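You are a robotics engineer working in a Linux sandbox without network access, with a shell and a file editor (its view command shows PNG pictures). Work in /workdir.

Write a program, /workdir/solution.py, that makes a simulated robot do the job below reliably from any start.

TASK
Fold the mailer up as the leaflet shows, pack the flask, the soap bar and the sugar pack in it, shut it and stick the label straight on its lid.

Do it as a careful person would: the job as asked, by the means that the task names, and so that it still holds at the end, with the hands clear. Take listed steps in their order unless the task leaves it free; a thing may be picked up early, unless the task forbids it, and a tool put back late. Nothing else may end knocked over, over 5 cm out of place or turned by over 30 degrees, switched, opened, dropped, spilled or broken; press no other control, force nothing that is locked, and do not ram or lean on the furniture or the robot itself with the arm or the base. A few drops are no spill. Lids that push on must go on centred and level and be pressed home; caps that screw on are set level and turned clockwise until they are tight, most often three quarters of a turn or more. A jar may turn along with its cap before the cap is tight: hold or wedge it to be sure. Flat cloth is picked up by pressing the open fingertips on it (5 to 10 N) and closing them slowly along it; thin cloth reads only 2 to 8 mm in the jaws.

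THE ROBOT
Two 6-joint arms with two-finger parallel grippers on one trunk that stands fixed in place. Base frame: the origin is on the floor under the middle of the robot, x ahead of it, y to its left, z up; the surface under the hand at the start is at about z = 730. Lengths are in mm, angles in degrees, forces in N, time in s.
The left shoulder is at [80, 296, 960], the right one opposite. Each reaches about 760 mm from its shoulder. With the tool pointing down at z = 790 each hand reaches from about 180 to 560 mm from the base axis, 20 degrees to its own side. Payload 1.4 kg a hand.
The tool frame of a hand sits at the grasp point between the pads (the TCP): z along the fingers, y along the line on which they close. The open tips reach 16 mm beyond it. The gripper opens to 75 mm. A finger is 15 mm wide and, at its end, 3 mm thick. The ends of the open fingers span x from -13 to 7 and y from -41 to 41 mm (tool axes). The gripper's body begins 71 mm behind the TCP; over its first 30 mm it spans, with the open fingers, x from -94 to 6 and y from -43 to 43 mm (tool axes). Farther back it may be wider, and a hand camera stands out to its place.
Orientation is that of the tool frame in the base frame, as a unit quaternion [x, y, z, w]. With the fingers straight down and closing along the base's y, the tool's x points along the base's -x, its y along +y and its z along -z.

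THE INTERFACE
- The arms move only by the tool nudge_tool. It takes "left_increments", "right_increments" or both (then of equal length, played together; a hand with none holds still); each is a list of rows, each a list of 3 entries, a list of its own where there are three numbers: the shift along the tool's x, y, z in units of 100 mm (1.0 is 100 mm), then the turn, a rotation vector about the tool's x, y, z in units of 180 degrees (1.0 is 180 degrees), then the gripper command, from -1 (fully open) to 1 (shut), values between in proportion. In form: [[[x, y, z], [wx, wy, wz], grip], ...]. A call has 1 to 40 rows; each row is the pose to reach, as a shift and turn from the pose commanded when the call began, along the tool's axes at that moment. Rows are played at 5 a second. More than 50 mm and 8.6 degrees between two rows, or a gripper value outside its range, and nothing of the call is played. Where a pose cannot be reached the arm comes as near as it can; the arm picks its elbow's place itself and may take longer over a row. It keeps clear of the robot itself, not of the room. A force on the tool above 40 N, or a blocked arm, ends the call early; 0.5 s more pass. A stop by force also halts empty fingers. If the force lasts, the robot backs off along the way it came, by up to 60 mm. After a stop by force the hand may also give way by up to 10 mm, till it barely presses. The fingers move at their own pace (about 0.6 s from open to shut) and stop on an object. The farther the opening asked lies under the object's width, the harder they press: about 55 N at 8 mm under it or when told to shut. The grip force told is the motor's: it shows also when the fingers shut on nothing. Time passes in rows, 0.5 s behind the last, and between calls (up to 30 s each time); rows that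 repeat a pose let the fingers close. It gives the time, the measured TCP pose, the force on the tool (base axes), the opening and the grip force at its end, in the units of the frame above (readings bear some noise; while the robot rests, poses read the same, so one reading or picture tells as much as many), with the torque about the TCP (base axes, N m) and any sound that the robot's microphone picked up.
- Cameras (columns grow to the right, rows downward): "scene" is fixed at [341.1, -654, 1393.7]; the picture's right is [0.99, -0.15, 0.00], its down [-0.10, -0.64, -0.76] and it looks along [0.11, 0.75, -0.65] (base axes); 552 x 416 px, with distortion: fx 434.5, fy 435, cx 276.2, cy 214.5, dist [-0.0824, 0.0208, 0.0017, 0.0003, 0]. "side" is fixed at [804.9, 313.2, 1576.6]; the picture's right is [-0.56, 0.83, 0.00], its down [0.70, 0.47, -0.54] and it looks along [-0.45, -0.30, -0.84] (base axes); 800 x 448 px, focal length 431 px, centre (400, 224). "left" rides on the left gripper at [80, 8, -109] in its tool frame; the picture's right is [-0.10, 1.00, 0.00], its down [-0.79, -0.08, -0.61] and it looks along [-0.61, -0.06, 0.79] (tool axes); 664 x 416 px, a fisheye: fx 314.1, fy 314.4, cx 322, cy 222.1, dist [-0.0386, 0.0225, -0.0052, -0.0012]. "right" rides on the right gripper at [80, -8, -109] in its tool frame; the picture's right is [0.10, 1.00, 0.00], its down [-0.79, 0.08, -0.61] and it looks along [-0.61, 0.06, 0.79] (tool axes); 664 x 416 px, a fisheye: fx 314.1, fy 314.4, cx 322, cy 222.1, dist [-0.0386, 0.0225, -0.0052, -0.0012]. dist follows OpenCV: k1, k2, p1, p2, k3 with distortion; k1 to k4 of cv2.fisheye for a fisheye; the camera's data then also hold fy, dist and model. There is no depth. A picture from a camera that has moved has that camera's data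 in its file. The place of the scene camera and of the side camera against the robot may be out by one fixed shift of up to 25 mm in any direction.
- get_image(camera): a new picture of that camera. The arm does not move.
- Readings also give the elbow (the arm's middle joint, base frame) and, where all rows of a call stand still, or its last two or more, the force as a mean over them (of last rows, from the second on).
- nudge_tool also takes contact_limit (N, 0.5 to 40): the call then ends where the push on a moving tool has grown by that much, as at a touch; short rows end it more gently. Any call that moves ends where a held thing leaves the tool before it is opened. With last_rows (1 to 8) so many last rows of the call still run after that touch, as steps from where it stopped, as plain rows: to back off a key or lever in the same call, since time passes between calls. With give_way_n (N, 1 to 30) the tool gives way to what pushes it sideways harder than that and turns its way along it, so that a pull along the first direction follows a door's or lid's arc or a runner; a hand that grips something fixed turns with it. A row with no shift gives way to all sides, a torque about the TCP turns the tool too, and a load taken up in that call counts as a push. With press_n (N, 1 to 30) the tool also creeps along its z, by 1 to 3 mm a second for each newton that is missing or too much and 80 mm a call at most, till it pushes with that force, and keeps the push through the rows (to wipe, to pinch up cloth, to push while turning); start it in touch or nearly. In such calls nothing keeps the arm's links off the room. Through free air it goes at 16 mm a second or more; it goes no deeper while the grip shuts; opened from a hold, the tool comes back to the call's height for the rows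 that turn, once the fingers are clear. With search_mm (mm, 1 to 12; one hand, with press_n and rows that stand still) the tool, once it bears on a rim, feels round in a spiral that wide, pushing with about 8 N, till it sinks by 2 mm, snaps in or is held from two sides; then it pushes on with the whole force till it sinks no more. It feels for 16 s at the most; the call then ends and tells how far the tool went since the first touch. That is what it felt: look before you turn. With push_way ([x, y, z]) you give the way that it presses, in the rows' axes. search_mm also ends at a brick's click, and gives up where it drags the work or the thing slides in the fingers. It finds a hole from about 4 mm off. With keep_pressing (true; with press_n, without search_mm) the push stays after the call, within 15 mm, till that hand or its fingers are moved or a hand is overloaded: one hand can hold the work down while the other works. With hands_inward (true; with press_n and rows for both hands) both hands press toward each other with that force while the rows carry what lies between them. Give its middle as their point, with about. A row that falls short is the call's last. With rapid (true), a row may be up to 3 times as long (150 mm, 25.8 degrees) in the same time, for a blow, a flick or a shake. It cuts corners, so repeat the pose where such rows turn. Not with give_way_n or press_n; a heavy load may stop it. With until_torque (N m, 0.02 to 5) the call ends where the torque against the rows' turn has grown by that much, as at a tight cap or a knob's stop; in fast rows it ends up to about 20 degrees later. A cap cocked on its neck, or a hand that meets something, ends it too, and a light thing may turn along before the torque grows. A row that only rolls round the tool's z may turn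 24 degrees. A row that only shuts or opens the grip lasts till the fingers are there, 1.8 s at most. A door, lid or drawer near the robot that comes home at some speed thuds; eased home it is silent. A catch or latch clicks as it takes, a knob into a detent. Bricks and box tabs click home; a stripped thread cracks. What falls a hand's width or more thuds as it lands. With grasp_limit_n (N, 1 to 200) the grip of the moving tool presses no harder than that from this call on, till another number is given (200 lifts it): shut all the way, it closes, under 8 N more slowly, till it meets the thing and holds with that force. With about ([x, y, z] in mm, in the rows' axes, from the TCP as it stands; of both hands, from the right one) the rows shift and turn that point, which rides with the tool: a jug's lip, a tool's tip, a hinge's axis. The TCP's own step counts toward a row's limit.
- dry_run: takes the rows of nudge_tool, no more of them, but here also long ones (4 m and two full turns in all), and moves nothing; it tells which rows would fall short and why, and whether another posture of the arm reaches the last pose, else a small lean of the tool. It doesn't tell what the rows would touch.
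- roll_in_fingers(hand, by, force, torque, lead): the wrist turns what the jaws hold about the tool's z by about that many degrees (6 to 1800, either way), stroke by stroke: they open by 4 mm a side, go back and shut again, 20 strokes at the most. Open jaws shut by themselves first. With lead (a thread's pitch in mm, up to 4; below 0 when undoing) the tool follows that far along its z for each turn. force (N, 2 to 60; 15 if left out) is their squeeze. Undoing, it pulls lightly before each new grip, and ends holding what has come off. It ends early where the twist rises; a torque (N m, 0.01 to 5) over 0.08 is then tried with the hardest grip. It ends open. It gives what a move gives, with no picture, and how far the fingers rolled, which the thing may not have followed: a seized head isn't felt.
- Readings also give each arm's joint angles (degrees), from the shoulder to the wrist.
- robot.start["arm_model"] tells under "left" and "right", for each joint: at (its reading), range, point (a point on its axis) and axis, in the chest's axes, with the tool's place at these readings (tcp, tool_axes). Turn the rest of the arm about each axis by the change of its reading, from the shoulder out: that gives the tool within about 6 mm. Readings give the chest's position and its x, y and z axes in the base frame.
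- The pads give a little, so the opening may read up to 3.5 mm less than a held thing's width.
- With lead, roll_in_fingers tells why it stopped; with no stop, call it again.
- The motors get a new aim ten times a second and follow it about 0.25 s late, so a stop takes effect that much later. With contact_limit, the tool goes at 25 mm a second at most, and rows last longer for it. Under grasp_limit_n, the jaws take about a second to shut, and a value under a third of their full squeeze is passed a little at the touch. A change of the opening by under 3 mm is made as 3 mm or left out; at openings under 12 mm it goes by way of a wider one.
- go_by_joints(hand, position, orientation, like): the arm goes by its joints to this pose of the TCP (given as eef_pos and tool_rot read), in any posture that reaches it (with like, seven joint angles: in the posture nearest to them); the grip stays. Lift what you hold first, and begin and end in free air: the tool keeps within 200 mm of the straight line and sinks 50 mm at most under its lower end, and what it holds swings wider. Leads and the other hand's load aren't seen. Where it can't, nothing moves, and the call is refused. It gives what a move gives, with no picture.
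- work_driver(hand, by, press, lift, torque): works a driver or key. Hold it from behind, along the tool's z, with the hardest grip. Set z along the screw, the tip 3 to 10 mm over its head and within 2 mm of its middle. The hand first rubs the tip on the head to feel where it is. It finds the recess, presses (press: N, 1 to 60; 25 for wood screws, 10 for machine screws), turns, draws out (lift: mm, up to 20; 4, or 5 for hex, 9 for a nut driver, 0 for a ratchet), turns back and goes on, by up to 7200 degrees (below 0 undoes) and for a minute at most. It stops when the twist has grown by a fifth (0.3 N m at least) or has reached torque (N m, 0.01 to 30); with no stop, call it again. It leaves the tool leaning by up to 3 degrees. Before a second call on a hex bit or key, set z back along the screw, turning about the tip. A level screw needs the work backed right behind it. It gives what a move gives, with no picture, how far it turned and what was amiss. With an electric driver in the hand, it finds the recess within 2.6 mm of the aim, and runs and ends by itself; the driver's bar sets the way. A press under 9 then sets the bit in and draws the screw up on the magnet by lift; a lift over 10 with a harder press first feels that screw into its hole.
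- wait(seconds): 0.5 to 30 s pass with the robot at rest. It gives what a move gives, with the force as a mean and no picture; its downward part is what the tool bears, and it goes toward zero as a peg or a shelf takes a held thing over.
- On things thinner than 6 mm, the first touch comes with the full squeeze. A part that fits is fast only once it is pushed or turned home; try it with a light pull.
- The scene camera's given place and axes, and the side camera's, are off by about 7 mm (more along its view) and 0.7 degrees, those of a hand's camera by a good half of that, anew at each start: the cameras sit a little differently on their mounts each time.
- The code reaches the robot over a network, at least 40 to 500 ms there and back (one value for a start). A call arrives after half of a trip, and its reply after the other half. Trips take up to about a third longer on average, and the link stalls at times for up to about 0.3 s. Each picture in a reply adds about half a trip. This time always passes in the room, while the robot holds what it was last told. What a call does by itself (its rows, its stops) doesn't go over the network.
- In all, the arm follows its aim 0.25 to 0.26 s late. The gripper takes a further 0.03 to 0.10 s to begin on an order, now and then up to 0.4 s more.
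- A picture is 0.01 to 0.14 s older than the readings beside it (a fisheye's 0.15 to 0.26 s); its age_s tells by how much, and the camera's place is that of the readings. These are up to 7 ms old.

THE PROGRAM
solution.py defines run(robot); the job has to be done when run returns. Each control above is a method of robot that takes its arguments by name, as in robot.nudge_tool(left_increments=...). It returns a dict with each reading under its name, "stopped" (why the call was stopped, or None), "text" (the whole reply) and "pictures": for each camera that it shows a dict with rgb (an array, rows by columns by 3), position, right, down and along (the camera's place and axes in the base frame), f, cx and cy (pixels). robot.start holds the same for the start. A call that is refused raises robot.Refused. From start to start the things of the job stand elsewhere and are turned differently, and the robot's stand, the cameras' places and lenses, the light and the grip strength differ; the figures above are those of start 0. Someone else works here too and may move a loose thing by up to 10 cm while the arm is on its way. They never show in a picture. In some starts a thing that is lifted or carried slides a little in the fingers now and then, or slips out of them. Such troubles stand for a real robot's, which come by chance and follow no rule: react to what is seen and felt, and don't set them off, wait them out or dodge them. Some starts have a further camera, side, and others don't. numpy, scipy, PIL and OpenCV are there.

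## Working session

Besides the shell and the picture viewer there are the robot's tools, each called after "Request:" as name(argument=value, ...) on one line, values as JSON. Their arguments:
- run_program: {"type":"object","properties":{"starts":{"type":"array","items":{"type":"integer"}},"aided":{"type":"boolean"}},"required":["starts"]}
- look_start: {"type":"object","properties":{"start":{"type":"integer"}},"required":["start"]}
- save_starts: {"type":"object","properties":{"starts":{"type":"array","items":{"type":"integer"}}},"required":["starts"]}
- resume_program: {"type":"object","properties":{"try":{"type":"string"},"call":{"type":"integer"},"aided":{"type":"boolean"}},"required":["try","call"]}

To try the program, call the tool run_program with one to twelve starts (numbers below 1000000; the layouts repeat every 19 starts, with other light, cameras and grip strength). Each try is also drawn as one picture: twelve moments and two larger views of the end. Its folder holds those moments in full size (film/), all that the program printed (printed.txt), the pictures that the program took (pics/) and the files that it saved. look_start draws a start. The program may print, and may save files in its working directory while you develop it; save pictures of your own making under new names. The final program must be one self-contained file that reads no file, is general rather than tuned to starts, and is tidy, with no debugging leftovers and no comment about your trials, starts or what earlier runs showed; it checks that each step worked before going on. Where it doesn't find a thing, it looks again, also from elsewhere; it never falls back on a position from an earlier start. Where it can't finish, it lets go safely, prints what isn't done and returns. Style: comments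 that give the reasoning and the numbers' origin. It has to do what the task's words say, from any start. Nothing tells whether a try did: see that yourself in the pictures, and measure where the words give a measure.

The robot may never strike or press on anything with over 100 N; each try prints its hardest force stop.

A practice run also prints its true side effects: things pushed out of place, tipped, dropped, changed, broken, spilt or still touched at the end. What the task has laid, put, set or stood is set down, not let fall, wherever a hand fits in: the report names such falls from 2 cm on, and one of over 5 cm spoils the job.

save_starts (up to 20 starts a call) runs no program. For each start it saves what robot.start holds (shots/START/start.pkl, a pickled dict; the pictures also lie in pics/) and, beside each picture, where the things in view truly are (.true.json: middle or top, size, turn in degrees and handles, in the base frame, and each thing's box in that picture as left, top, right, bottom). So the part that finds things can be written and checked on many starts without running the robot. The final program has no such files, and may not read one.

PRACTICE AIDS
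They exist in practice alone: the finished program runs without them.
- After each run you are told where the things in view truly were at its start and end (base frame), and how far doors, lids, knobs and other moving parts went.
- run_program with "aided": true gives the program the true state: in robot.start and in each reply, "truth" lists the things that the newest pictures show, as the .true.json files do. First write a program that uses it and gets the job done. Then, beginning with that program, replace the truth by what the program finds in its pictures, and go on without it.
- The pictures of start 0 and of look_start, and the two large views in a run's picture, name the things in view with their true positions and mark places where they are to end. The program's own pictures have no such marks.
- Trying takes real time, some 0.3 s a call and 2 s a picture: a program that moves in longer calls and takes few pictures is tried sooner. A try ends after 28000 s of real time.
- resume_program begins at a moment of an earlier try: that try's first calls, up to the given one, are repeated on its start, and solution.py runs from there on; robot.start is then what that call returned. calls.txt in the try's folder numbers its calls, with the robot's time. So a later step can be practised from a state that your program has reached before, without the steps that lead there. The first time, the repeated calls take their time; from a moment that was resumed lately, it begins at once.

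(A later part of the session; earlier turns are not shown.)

View /workdir/runs/104_start301/film.png

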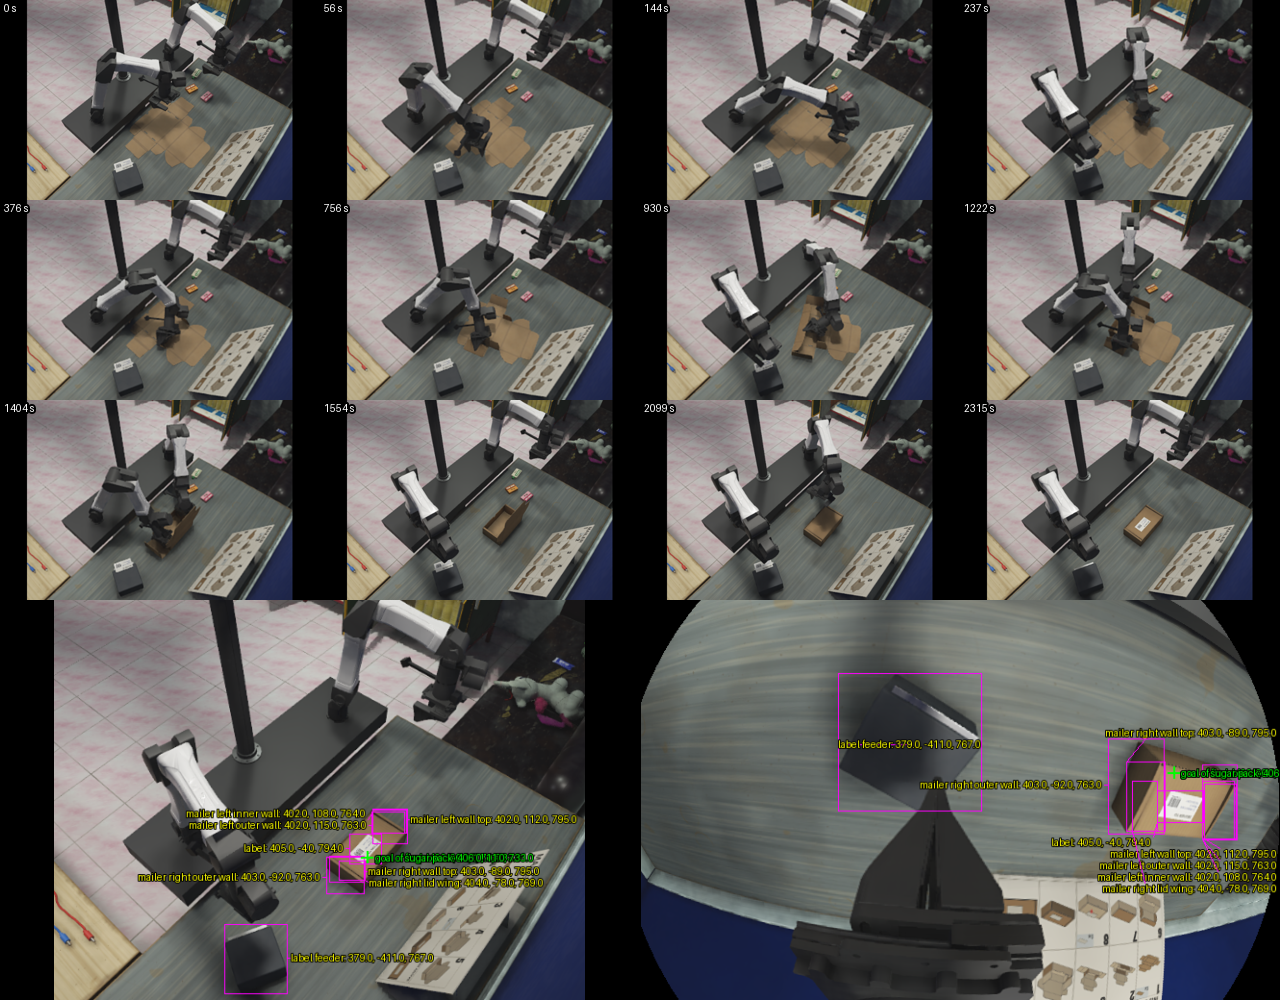

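View /workdir/runs/104_start303/film.png

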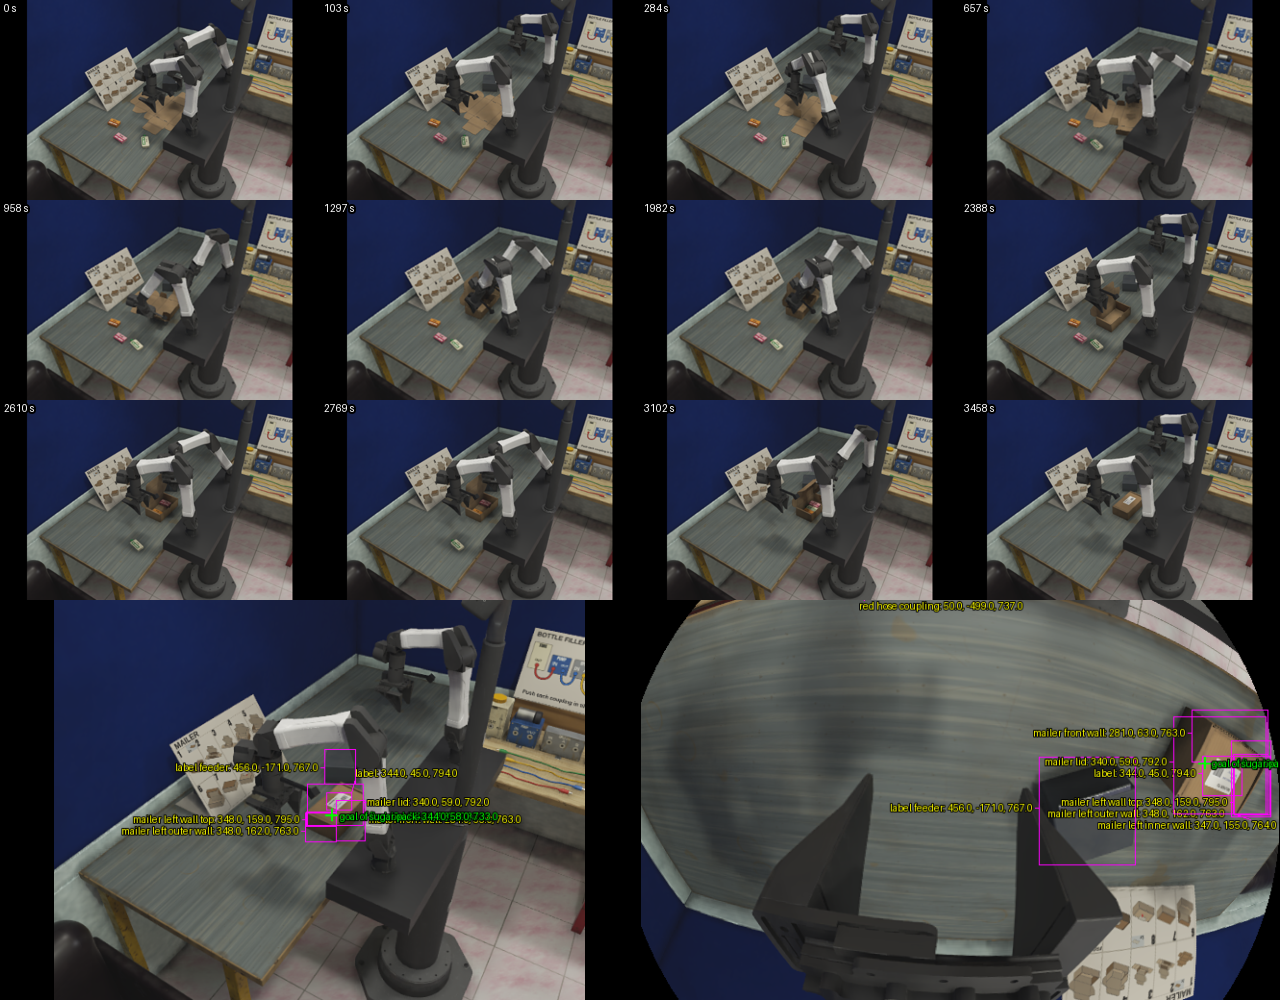

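```bash
cd /workdir/runs/104_start303 && ls; ls pics | wc -l; ls film; head -c 1500 calls.txt; echo; tail -3 calls.txt | cut -c1-300
```

```text
calls.txt
film
film.png
pics
printed.txt
solution.py
464
00_0s.png
01_103s.png
02_284s.png
03_657s.png
04_958s.png
05_1297s.png
06_1982s.png
07_2388s.png
08_2610s.png
09_2769s.png
10_3102s.png
11_3458s.png
1 0.9 s go_by_joints
2 2.1 s wait
3 7.0 s nudge_tool
4 7.9 s go_by_joints
5 9.2 s wait
6 13.0 s nudge_tool
7 13.3 s get_image
8 14.2 s get_image
9 15.2 s get_image
10 16.1 s get_image
11 19.7 s nudge_tool
12 19.9 s get_image
13 25.9 s nudge_tool
14 26.2 s get_image
15 32.4 s nudge_tool
16 32.7 s get_image
17 38.3 s nudge_tool
18 38.5 s get_image
19 44.3 s nudge_tool
20 44.5 s get_image
21 47.9 s nudge_tool
22 48.1 s get_image
23 54.1 s nudge_tool
24 54.4 s get_image
25 59.1 s nudge_tool
26 63.4 s nudge_tool
27 63.6 s get_image
28 70.0 s nudge_tool
29 70.3 s get_image
30 76.3 s nudge_tool
31 76.6 s get_image
32 80.9 s nudge_tool
33 81.2 s get_image
34 86.9 s nudge_tool
35 87.2 s get_image
36 90.6 s nudge_tool
37 90.9 s get_image
38 96.5 s nudge_tool
39 96.7 s get_image
40 102.7 s nudge_tool
41 102.9 s get_image
42 104.8 s nudge_tool
43 105.1 s get_image
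44 107.7 s nudge_tool
45 107.9 s get_image
46 110.4 s nudge_tool
47 112.6 s nudge_tool
48 112.9 s get_image
49 115.6 s nudge_tool
50 115.9 s get_image
51 118.7 s nudge_tool
52 137.2 s nudge_tool
53 137.4 s get_image
54 141.9 s nudge_tool
55 144.7 s nudge_tool
56 145.1 s get_image
57 149.0 s nudge_tool
58 152.5 s nudge_tool
59 152.7 s get_image
60 154.4 s nudge_tool
61 156.2 s nudge_tool
62 158.0 s nudge_tool
63 159.9 s nudge_tool
64 162.5 s nudge_tool
65 165.4 s nudge_tool
66 178.2 s wait
67 180.7 s nudge_tool
68 183.3 s nudge_tool
69 183.6 s get_image
70 185.5 s nudge_tool
71 185.8 s get_image
72 187.5 s nudge_tool
73 189.3 s 
1419 3452.5 s get_image
1420 3452.9 s get_image
1421 3457.5 s nudge_tool
```

```bash
cd /workdir && ls runs/104_start303/pics | head -8; cat runs/104_start303/pics/$(ls runs/104_start303/pics | grep json | sed -n 30p) | head -c 700; echo; cat > /tmp/ends.py <<'E'
import sys,glob,cv2,numpy as np
run=sys.argv[1]; tiles=[]
for d in sorted(glob.glob(f'/workdir/runs/{run}_start*')):
    ps=sorted(glob.glob(d+'/pics/*.png')+glob.glob(d+'/pics/*.jpg'),key=lambda p:int(p.split('/')[-1].split('_')[0]))
    ps=[p for p in ps if 'left' in p.split('/')[-1] or 'right' in p.split('/')[-1]]
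    im=cv2.resize(cv2.imread(ps[int(sys.argv[2])]),(480,300)); cv2.putText(im,d[-3:]+' '+ps[int(sys.argv[2])].split('/')[-1],(5,20),0,0.6,(0,255,255),2); tiles.append(im)
while len(tiles)%3: tiles.append(0*tiles[0])
cv2.imwrite('/workdir/v/a.png',np.vstack([np.hstack(tiles[i:i+3]) for i in range(0,len(tiles),3)]))
E
python3 /tmp/ends.py 104 -1; awk '{printf "%s%s", ($4=="nudge_tool"?".":($4=="get_image"?"p":($4=="wait"?"w":"J"))), ($1%100==0?" <"$1" "$2"s\n":"")}' runs/104_start303/calls.txt; grep -v 'nudge_tool$\|get_image$\|wait$\|go_by_joints$' runs/104_start303/calls.txt | head
```

```text
000_left.json
000_left.png
000_right.json
000_right.png
000_scene.json
000_scene.png
000_side.json
000_side.png
{"position": [284.6, 209.3, 878.6], "right": [0.1508, 0.9885, 0.0086], "down": [0.3334, -0.0591, 0.9409], "along": [0.9306, -0.139, -0.3384], "f": 314.1, "cx": 322.0, "cy": 222.1, "fy": 314.4, "dist": [-0.0386, 0.0225, -0.0052, -0.0012], "model": "fisheye", "age_s": 0.21}
Jw.Jw.pppp.p.p.p.p.p.p.p..p.p.p.p.p.p.p.p.p.p..p.p..p..p..p......w..p.p.......w..p.p.......w..p.p... <100 273.1s
....pp..p......w..p.p.......w..p.p.......w..p..p.p........p.p.......pp.p......w..p.p......w..p.p.... <200 533.4s
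...w..p.p.......pp..p......w..p.p......w..p.p.......w..p..p.......pp.p......w..p.p......w..p.p...... <300 816.4s
.w..p.p.......pp.p.....w...p..p.....p...p.p........p.p......w....p....p.......pp.p.....p...p.p...... <400 1097.6s
..p.p......w....p....p.......pp..p.....p.p........p.p..........p.................................... <500 1347.8s
...................pJw.p..........p.p..........p..p................................................. <600 1569.2s
...............pJw.pppp..........p.p..........p.p............p...................................... <700 1773.5s
..........................pJw.p..........p.p..........p.p.............p............................. <800 1999.2s
.............................pJw.p..........p.p..........p.p.............p.......................... <900 2228.2s
....Jw....pJw..p.......pp.p......p.........................p.p.......pp.p.p.......p.......p.p..p.p.. <1000 2490.2s
.....p.......p.p.p......p.p.........Jw..........ppp..ppp..p.p.p.p.........Jw..........ppp..ppp..p.p. <1100 2708.1s
p.p.........ww........Jw..ppp..ppp..p.p.p.p......p.......p.p.p.p.......p.p.p........p.p.p........p.p <1200 2900.8s
.p.......pp..p.....p.....w...p.p.....w.p.p..........w.p..Jw.Jw..p.......pp.p......p.........w.p..... <1300 3175.6s
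p.......pp..p..................w..ppJw.Jw.p..p.......p...........pp..pp............................. <1400 3410.7s
..................pp.
```

View /workdir/v/a.png

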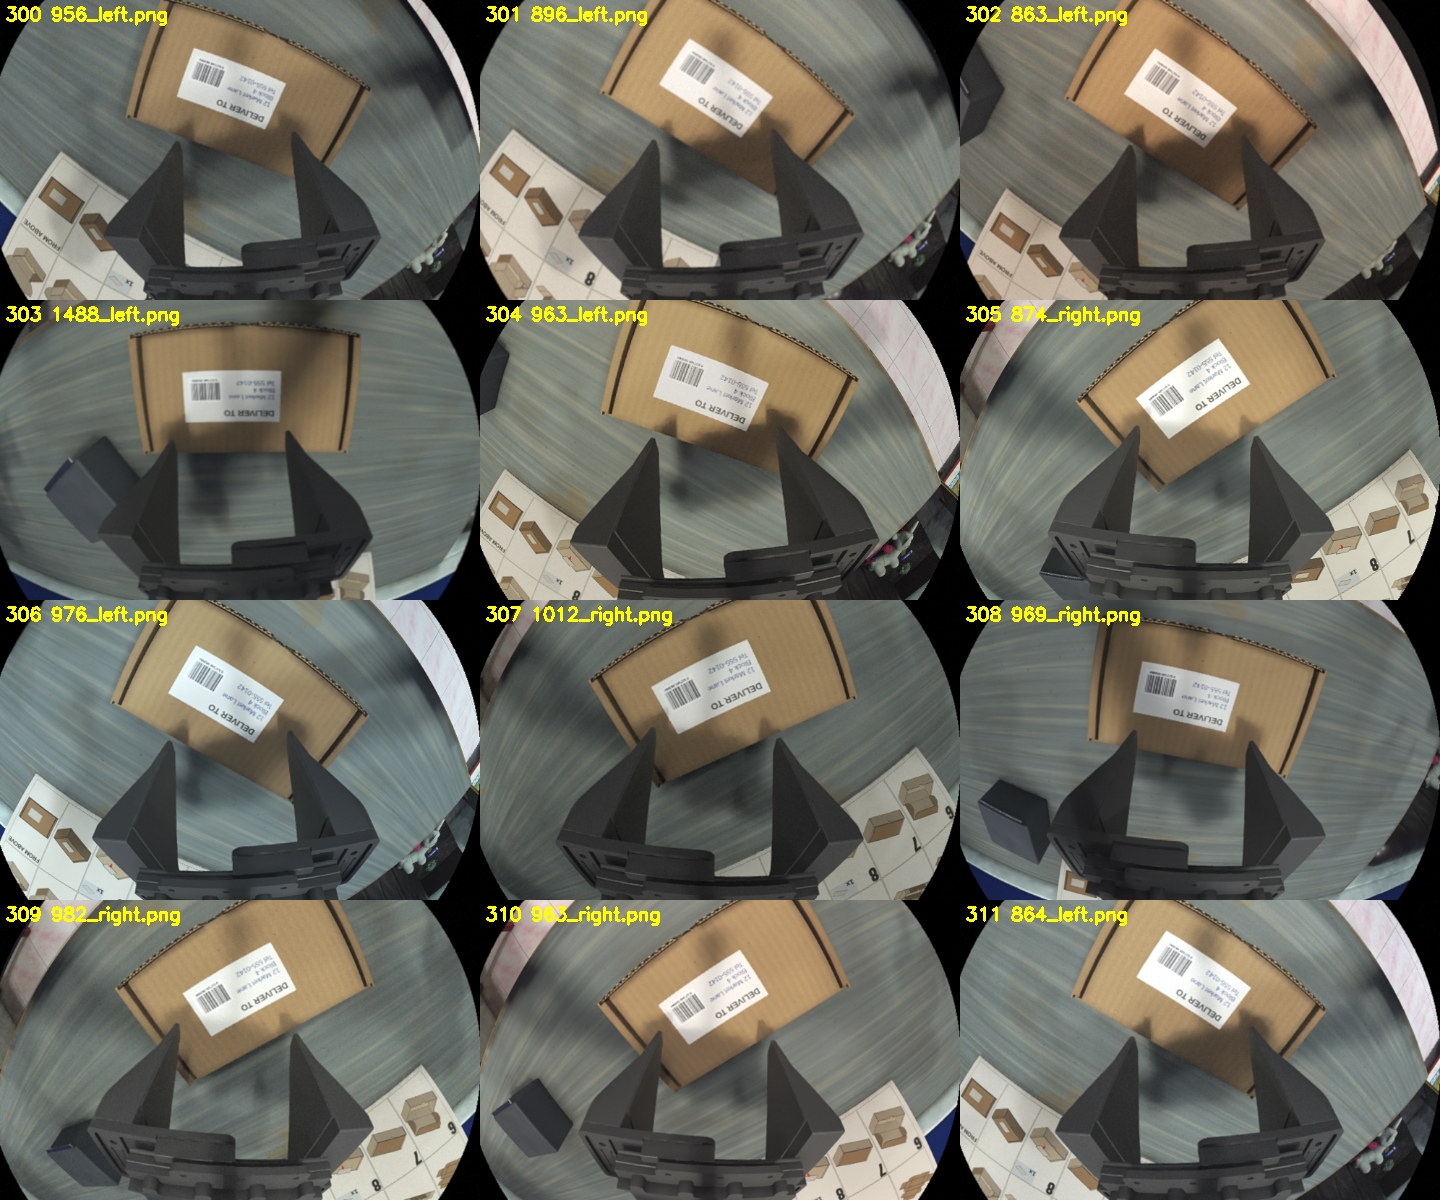

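```bash
cd /workdir && cat > /tmp/pc.py <<'E'
"""pc.py out w run_start:call ... : the picture taken at or after each call"""
import sys,glob,cv2,numpy as np
def pics(d):
    ps=sorted([p for p in glob.glob(f'/workdir/runs/{d}/pics/*.png') if not p.split('/')[-1].startswith('000')],key=lambda p:int(p.split('/')[-1].split('_')[0]))
    cs=[int(l.split()[0]) for l in open(f'/workdir/runs/{d}/calls.txt') if 'get_image' in l]
    assert len(ps)==len(cs),(len(ps),len(cs))
    return dict(zip(cs,ps))
def sheet(items,out,w,cols=3):
    tiles=[]
    for t,p in items:
        im=cv2.resize(cv2.imread(p),(w,w*5//8),interpolation=cv2.INTER_AREA); cv2.putText(im,t+' '+p.split('_')[-1][0],(5,20),0,0.6,(0,255,255),2); tiles.append(im)
    while len(tiles)%cols: tiles.append(0*tiles[0])
    cv2.imwrite(f'/workdir/v/{out}.png',np.vstack([np.hstack(tiles[i:i+cols]) for i in range(0,len(tiles),cols)]))
if __name__=='__main__':
    P=pics(sys.argv[3]); items=[]
    for c in sys.argv[4:]:
        k=min(k for k in P if k>=int(c)); items.append((str(k),P[k]))
    sheet(items,sys.argv[1],int(sys.argv[2]),1400//int(sys.argv[2]))
E
cat > /tmp/inbox.py <<'E'
import sys,glob,re; sys.path.insert(0,'/tmp')
from pc import *
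items=[]
for d in sorted(glob.glob(f'/workdir/runs/{sys.argv[1]}_start*')):
    d=d.split('/')[-1]; P=pics(d)
    L=[l.split() for l in open(f'/workdir/runs/{d}/calls.txt')]
    ws=[int(b[0]) for a,b in zip(L,L[1:]) if b[3]=='wait' and float(b[1])-float(a[1])>11]
    gaps=np.diff(ws); first=ws[int(gaps.argmax())+1]   # first dwell after packing
    s=''.join({'nudge_tool':'.','get_image':'p','wait':'w'}.get(l[3],'J') for l in L[:first])
    m=list(re.finditer(r'p\.{1,2}p\.{1,2}p',s))[-1]
    k=m.start()+1+m.group()[1:].index('p')+1
    items.append((f'{d[-3:]} {k}',P[k]))
sheet(items,'a',440)
E
python3 /tmp/inbox.py 104; python3 /tmp/pc.py b 460 104_start303 464 520 524 535 537 548 551 616 620 727 731 757
```

```text
(no output)
```

View /workdir/v/a.png

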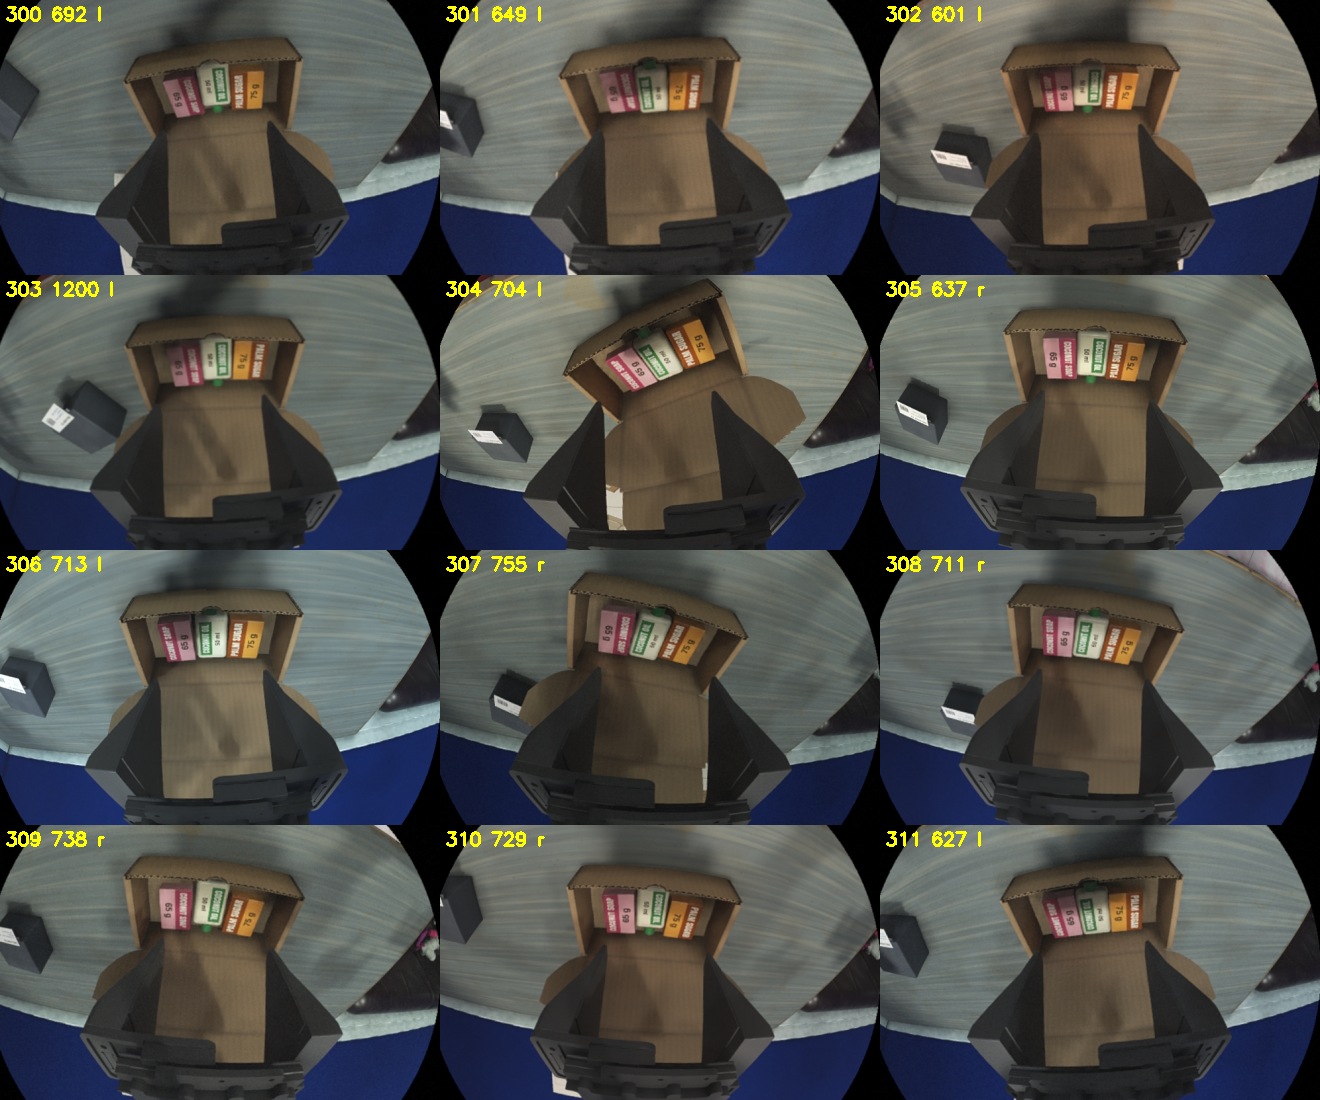

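View /workdir/v/b.png

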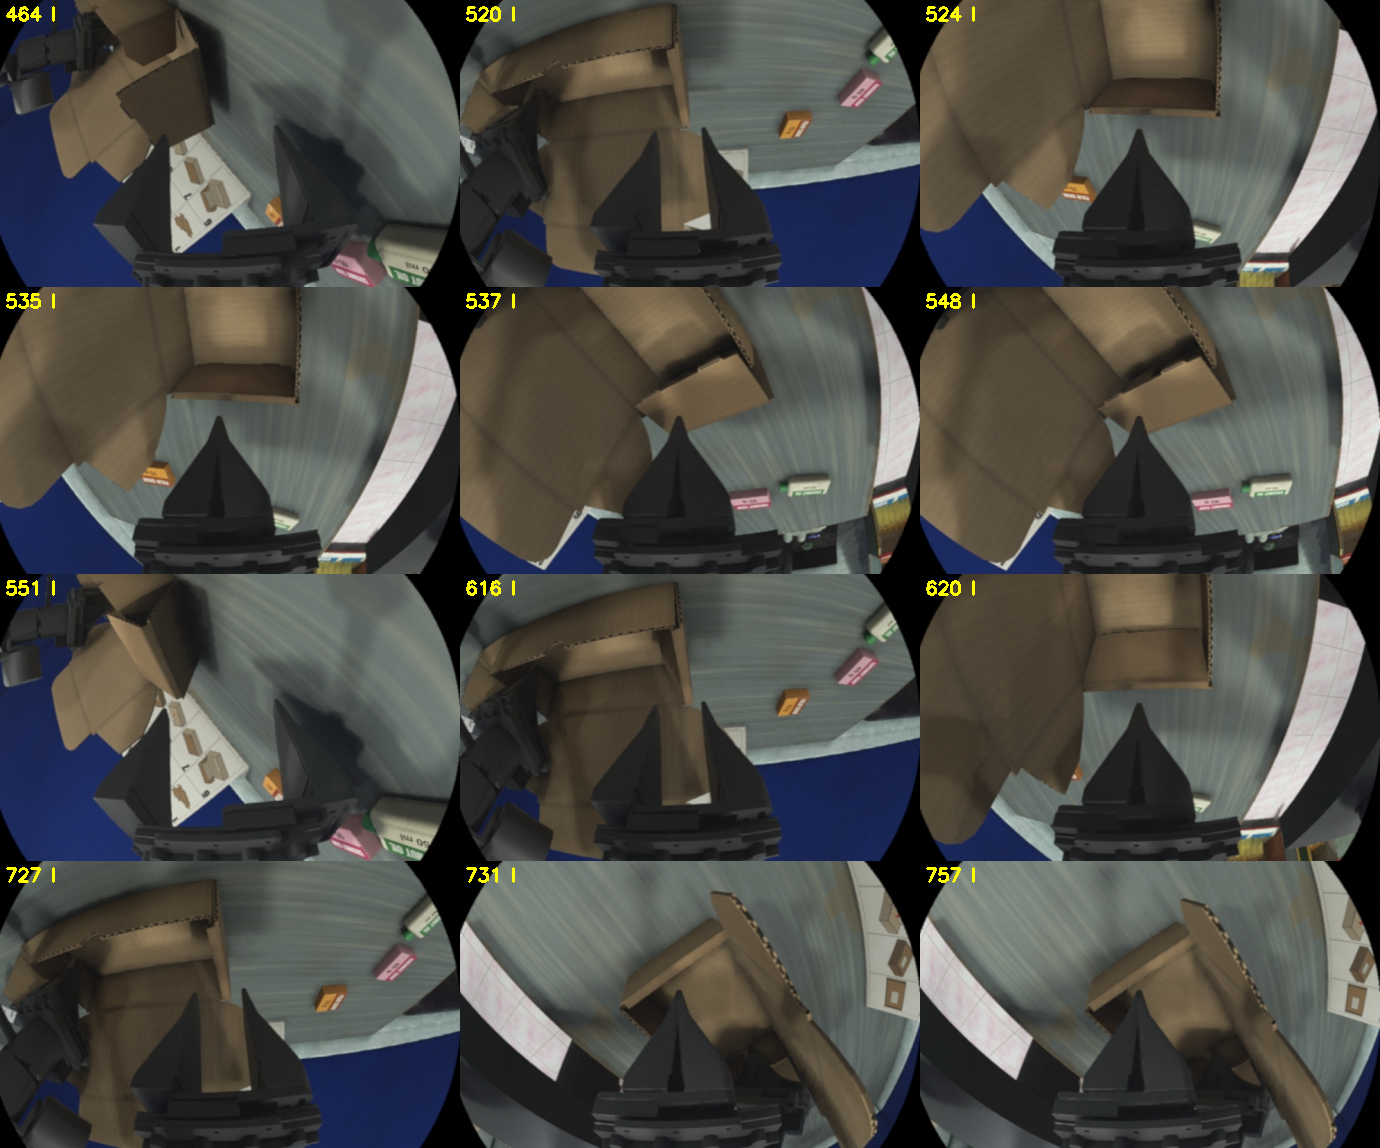

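```bash
cd /workdir && python3 /tmp/pc.py b 460 104_start303 1025 1027 1049 1061 1063 1065 1101 1103 1127 1139 1141 1148; sed -n 1,60p tools/guard2.py
```

```text
import sys,re; sys.path.insert(0,'/workdir/tools')
from lib import *
b=bot_from(7,'cal'); g=pickle.load(open('/workdir/runs/030_start12/guard.pkl','rb'))
def B(h,T,o):
    a=b.arms[h]; q=a.solve(T,a.told,a.read_pose)[0]; return balls(a,q,o),a.read_pose(q)
res=[];free=[]
for kind,Ls,Rs,o,t,qr in g:
    if 'row 1' in t or ('short' in t and 'other arm' not in t): continue
    m={h:float(x) for h,x in re.findall(r'(left|right) hand would.*?short by ([\d.]+) mm',t)}
    (l,Tl),r,Tr=B('left',between(Ls[1],Ls[0],m.get('left',0)/340),o[0]),balls(b.arms['right'],qr,0),b.arms['right'].read_pose(qr)
    D=cdist(l[:,:3],r[:,:3])-l[:,3:]-r[:,3]; i,j=np.unravel_index(D.argmin(),D.shape)
    (res if m else free).append((D.min(),apply(inv(Tl),l[i,:3]).round(),l[i,3],apply(inv(Tr),r[j,:3]).round(),r[j,3],o[0]))
print(len(res),np.percentile([r[0] for r in res],[0,5,25,50,75,95,100]),np.percentile([r[0] for r in free],[0,5,25]))
res.sort(key=lambda r:-r[0])
for r in res[:10]+res[-4:]: print(round(r[0]),*r[1:])
```

View /workdir/v/b.png

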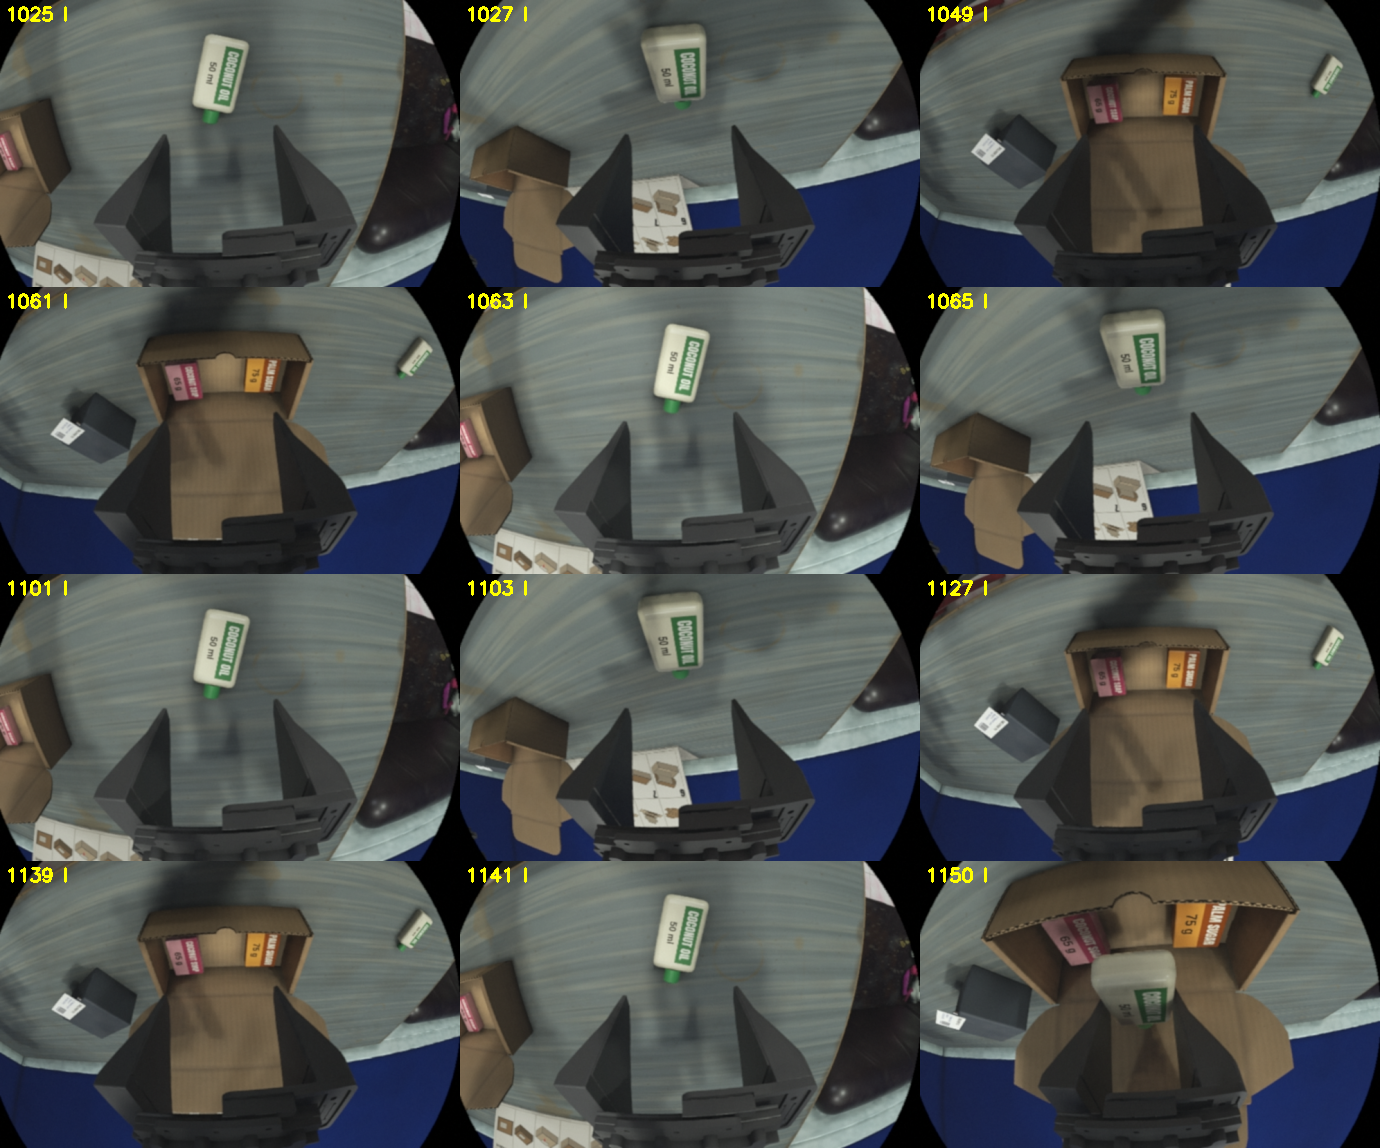

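```bash
cd /workdir && cat > /tmp/g303.py <<'E'
import sys,json,pickle; sys.path.insert(0,'/tmp')
from pc import pics
exec(open('/workdir/old/final_104.py').read())
np.set_printoptions(precision=1,suppress=True,linewidth=200)
st=pickle.load(open('/workdir/shots/303/start.pkl','rb'))
class R: start=st
b=Job(R); arm=b.arms['left']; P=pics('104_start303')
def q_of(k):
    j=json.load(open(P[k][:-3]+'json')); j['rgb']=np.zeros((416,664,3)); T=Picture('left',j).given@inv(arm.lens)
    q=arm.inverse(T)
    for _ in range(4): q=q+wrap(arm.inverse(T)-arm.inverse(arm.read_pose(q)))
    return q
def rooms(q,o=0):
    read=balls(arm,q,o); hand=read[:,3]<=30
    s=(read[:,::2]-STAND).max(1)-read[:,3]-GUARDS[0]
    return s.min().round(1),read[s.argmin()].round(),round(distance(read[hand],read[-UPPER_ARM:])-GUARDS[2],1)
if __name__=='__main__':
    for k in (1027,1065,1103,1143,1150): q=q_of(k); print(k,q,arm.read_pose(q)[:3,3],rooms(q))
    for q in np.linspace(q_of(1027),q_of(1150),15): print(q,arm.read_pose(q)[:3,3],rooms(q))
E
echo
```

```text
(no output)
```

Request:
save_starts(starts=[303])

```text
shots/303: start.pkl, pics/000_scene.true.json, pics/000_right.true.json, pics/000_left.true.json, pics/000_side.true.json
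```

```bash
cd /workdir && python3 /tmp/g303.py
```

```text
1027 [-39.2   7.9 139.5   9.1  62.1 -50.1] [328.6 457.3 819.2] (np.float64(13.7), array([194., 504., 865.,  16.]), np.float64(44.0))
1065 [-39.4   7.6 139.8   8.9  61.9 -50.4] [327.8 457.2 819.6] (np.float64(12.8), array([193., 504., 865.,  16.]), np.float64(44.0))
1103 [-38.9   7.2 139.6   8.8  62.1 -49.1] [330.5 456.2 822.2] (np.float64(14.9), array([195., 502., 867.,  16.]), np.float64(44.0))
1143 [-39.3   6.8 140.7   8.3  62.1 -49.1] [325.7 455.3 820.1] (np.float64(9.9), array([190., 500., 865.,  16.]), np.float64(44.0))
1150 [ 39.7  11.7 128.7   9.  106.8  33.2] [357.9  85.1 842.4] (np.float64(17.9), array([ 75., 287., 960.,  42.]), np.float64(44.0))
[-39.2   7.9 139.5   9.1  62.1 -50.1] [328.6 457.3 819.2] (np.float64(13.7), array([194., 504., 865.,  16.]), np.float64(44.0))
[-33.6   8.1 138.7   9.1  65.3 -44.1] [341.1 436.6 818.8] (np.float64(17.9), array([ 77., 311., 960.,  42.]), np.float64(44.0))
[-28.    8.4 137.9   9.1  68.4 -38.2] [352.4 414.7 818.9] (np.float64(17.9), array([ 78., 309., 960.,  42.]), np.float64(44.0))
[-22.3   8.7 137.2   9.1  71.6 -32.2] [362.5 391.6 819.3] (np.float64(17.9), array([ 79., 308., 960.,  42.]), np.float64(44.0))
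[-16.7   9.  136.4   9.1  74.8 -26.3] [371.3 367.5 820. ] (np.float64(17.9), array([ 79., 306., 960.,  42.]), np.float64(44.0))
[-11.    9.2 135.6   9.   78.  -20.3] [378.6 342.3 821. ] (np.float64(17.9), array([ 80., 304., 960.,  42.]), np.float64(44.0))
[ -5.4   9.5 134.9   9.   81.2 -14.4] [384.3 316.  822.3] (np.float64(17.9), array([ 80., 302., 960.,  42.]), np.float64(44.0))
[  0.2   9.8 134.1   9.   84.4  -8.4] [388.2 288.9 823.9] (np.float64(17.9), array([ 80., 300., 960.,  42.]), np.float64(44.0))
[  5.9  10.1 133.3   9.   87.6  -2.5] [390.4 261.  825.7] (np.float64(17.9), array([ 80., 298., 960.,  42.]), np.float64(44.0))
[ 11.5  10.3 132.5   9.   90.8   3.5] [390.5 232.4 827.7] (np.float64(17.9), array([ 80., 296., 960.,  42.]), np.float64(44.0))
[ 17.1  10.6 131.8   9.   94.    9.4] [388.6 203.3 830.1] (np.float64(17.9), array([ 79., 294., 960.,  42.]), np.float64(44.0))
[ 22.8  10.9 131.    9.   97.2  15.4] [384.5 173.8 832.7] (np.float64(17.9), array([ 78., 292., 960.,  42.]), np.float64(44.0))
[ 28.4  11.2 130.2   9.  100.4  21.3] [378.  144.1 835.5] (np.float64(17.9), array([ 78., 290., 960.,  42.]), np.float64(44.0))
[ 34.   11.4 129.5   9.  103.6  27.2] [369.2 114.5 838.8] (np.float64(17.9), array([ 77., 289., 960.,  42.]), np.float64(44.0))
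[ 39.7  11.7 128.7   9.  106.8  33.2] [357.9  85.1 842.4] (np.float64(17.9), array([ 75., 287., 960.,  42.]), np.float64(44.0))
```

```bash
cd /workdir && cat > /tmp/g303b.py <<'E'
exec(open('/tmp/g303.py').read().split("if __name__")[0])
print(arm.range)
s,e=q_of(1027),q_of(1150)
s=arm.solve(pose(-10*UP)@arm.true_pose(s,0))
def moved(q,by): return arm.solve(pose(by*UP)@arm.true_pose(q,0))
for by in (-50,-10,40,90,150):
    a,c=moved(s,by),moved(e,by); print(by,a,arm.leeway(a),c,arm.leeway(c))
    for q in np.linspace(a,c,5): print('  ',q,arm.read_pose(q)[:3,3],rooms(q))
src=open('/workdir/old/final_104.py').read()+f'''
def run(robot):
    np.set_printoptions(precision=1,suppress=True,linewidth=200)
    class W:
        start=robot.start; Refused=robot.Refused
        def __getattr__(s,n):
            def f(**k):
                r=getattr(robot,n)(**k)
                odd=[l for l in r['text'].split('\\n') if 'reach' in l or 'stopped' in l]
                if odd: print(n,[o[:260] for o in odd],r['left_joint angles'])
                return r
            return f
    b=Job(W()); arm=b.arms['left']; b.tracker.put(pose([319,78,730],rot('z',-95)))
    b.park('right'); b.park('left')
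    s,e=np.array({s.tolist()}),np.array({e.tolist()})
    def moved(q,by): return arm.solve(pose(by*UP)@arm.true_pose(q,0))
    for by in (0,40,90,150):
        print('by',by)
        try:
            b.travel('left',arm.true_pose(s,0),44)
            stops=[s,moved(s,by),moved(e,by),e]
            J=np.vstack([np.linspace(a,c,int(span(a,c)/30)+2)[1:] for a,c in zip(stops,stops[1:])])
            b.follow('left',list(J),[44]*len(J))
        except Failure as t: print(t); b.anchor('left')
    raise SystemExit('probe only')
'''
open('/tmp/probe.py','w').write(src)
E
python3 /tmp/g303b.py
```

```text
[[-148.  173.]
 [ -88.  118.]
 [   2.  175.]
 [ -88.   88.]
 [   2.  178.]
 [-118.  118.]]
-50 [-39.2  20.8 143.2  -7.7  62.1 -50.1] 29.768356350851064 [ 39.7  20.  132.7  -3.3 106.8  33.2] 40.310512179483
   [-39.2  20.8 143.2  -7.7  62.1 -50.1] [328.6 457.3 759.2] (np.float64(13.7), array([194., 504., 805.,  16.]), np.float64(44.0))
   [-19.5  20.6 140.6  -6.6  73.2 -29.2] [367.3 379.8 761.4] (np.float64(17.9), array([ 79., 307., 960.,  42.]), np.float64(44.0))
   [  0.2  20.4 138.   -5.5  84.4  -8.4] [388.6 288.9 768. ] (np.float64(17.9), array([ 80., 300., 960.,  42.]), np.float64(44.0))
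   [ 20.   20.2 135.3  -4.4  95.6  12.4] [387.1 188.5 778.2] (np.float64(17.9), array([ 79., 293., 960.,  42.]), np.float64(44.0))
   [ 39.7  20.  132.7  -3.3 106.8  33.2] [357.9  85.1 792.4] (np.float64(17.9), array([ 75., 287., 960.,  42.]), np.float64(44.0))
-10 [-39.2  11.8 141.1   3.5  62.1 -50.1] 31.857753643104587 [ 39.7  13.2 129.7   6.6 106.8  33.2] 43.33456796013766
   [-39.2  11.8 141.1   3.5  62.1 -50.1] [328.6 457.3 799.2] (np.float64(13.7), array([194., 504., 845.,  16.]), np.float64(44.0))
   [-19.5  12.1 138.3   4.3  73.2 -29.2] [367.3 379.8 801.7] (np.float64(17.9), array([ 79., 307., 960.,  42.]), np.float64(44.0))
   [  0.2  12.5 135.4   5.   84.4  -8.4] [388.6 288.9 808.4] (np.float64(17.9), array([ 80., 300., 960.,  42.]), np.float64(44.0))
   [ 20.   12.8 132.5   5.8  95.6  12.4] [387.  188.5 818.4] (np.float64(17.9), array([ 79., 293., 960.,  42.]), np.float64(44.0))
   [ 39.7  13.2 129.7   6.6 106.8  33.2] [357.9  85.1 832.4] (np.float64(17.9), array([ 75., 287., 960.,  42.]), np.float64(44.0))
40 [-39.2   2.9 136.3  17.3  62.1 -50.1] 36.717436962966815 [ 39.7   6.8 123.9  18.7 106.8  33.2] 49.086211203723366
   [-39.2   2.9 136.3  17.3  62.1 -50.1] [328.6 457.3 849.2] (np.float64(13.7), array([194., 504., 895.,  16.]), np.float64(44.0))
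   [-19.5   3.8 133.2  17.6  73.2 -29.2] [367.2 379.8 852. ] (np.float64(17.9), array([ 79., 307., 960.,  42.]), np.float64(44.0))
   [  0.2   4.8 130.1  18.   84.4  -8.4] [388.5 288.9 858.8] (np.float64(17.9), array([ 80., 300., 960.,  42.]), np.float64(44.0))
   [ 20.    5.8 127.   18.4  95.6  12.4] [387.  188.5 868.8] (np.float64(17.9), array([ 79., 293., 960.,  42.]), np.float64(44.0))
   [ 39.7   6.8 123.9  18.7 106.8  33.2] [357.9  85.1 882.4] (np.float64(17.9), array([ 75., 287., 960.,  42.]), np.float64(44.0))
90 [-39.2  -3.1 129.3  30.3  62.1 -50.1] 43.73494622327087 [ 39.7   2.7 116.2  30.6 106.8  33.2] 55.44241836762055
   [-39.2  -3.1 129.3  30.3  62.1 -50.1] [328.6 457.3 899.2] (np.float64(17.9), array([ 75., 313., 960.,  42.]), np.float64(44.0))
   [-19.5  -1.7 126.   30.4  73.2 -29.2] [367.1 379.7 902.3] (np.float64(17.9), array([ 79., 307., 960.,  42.]), np.float64(44.0))
   [  0.2  -0.2 122.7  30.4  84.4  -8.4] [388.3 288.9 909.2] (np.float64(17.9), array([ 80., 300., 960.,  42.]), np.float64(44.0))
   [ 20.    1.2 119.4  30.5  95.6  12.4] [386.9 188.5 919.1] (np.float64(17.9), array([ 79., 293., 960.,  42.]), np.float64(44.0))
   [ 39.7   2.7 116.2  30.6 106.8  33.2] [357.9  85.1 932.4] (np.float64(17.9), array([ 75., 287., 960.,  42.]), np.float64(44.0))
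150 [-39.2  -6.8 118.4  44.8  62.1 -50.1] 41.22304536313368 [ 39.7   0.8 104.3  44.3 106.8  33.2] 41.700141594622295
   [-39.2  -6.8 118.4  44.8  62.1 -50.1] [328.6 457.3 959.2] (np.float64(17.9), array([ 75., 313., 960.,  42.]), np.float64(44.0))
   [-19.5  -4.9 114.9  44.7  73.2 -29.2] [367.1 379.7 962.6] (np.float64(17.9), array([ 79., 307., 960.,  42.]), np.float64(44.0))
   [  0.2  -3.  111.3  44.5  84.4  -8.4] [388.2 288.9 969.6] (np.float64(17.9), array([ 80., 300., 960.,  42.]), np.float64(44.0))
   [ 20.   -1.1 107.8  44.4  95.6  12.4] [386.8 188.5 979.3] (np.float64(17.9), array([ 79., 293., 960.,  42.]), np.float64(44.0))
   [ 39.7   0.8 104.3  44.3 106.8  33.2] [357.9  85.1 992.4] (np.float64(17.9), array([ 75., 287., 960.,  42.]), np.float64(44.0))
```

```bash
cd /workdir && python3 - <<'E'
s=open('/tmp/probe.py').read()
s=s.replace("""    raise SystemExit('probe only')""","""    b.travel('left',arm.true_pose(s,0),70)
    for d in ([0,0,-60],[-60,0,-50],[-60,0,0],[0,-150,0],[-60,-100,100]):
        A=arm.read_pose(arm.told); st=untwist(inv(A)@pose(d)@A)
        r=robot.dry_run(left_increments=[[(st[:3]/100).tolist(),[0,0,0],-0.9]]); print(d,r['text'][:300])
    raise RuntimeError('probe only')""")
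open('/workdir/solution.py','w').write(s)
E
```

```text
(no output)
```

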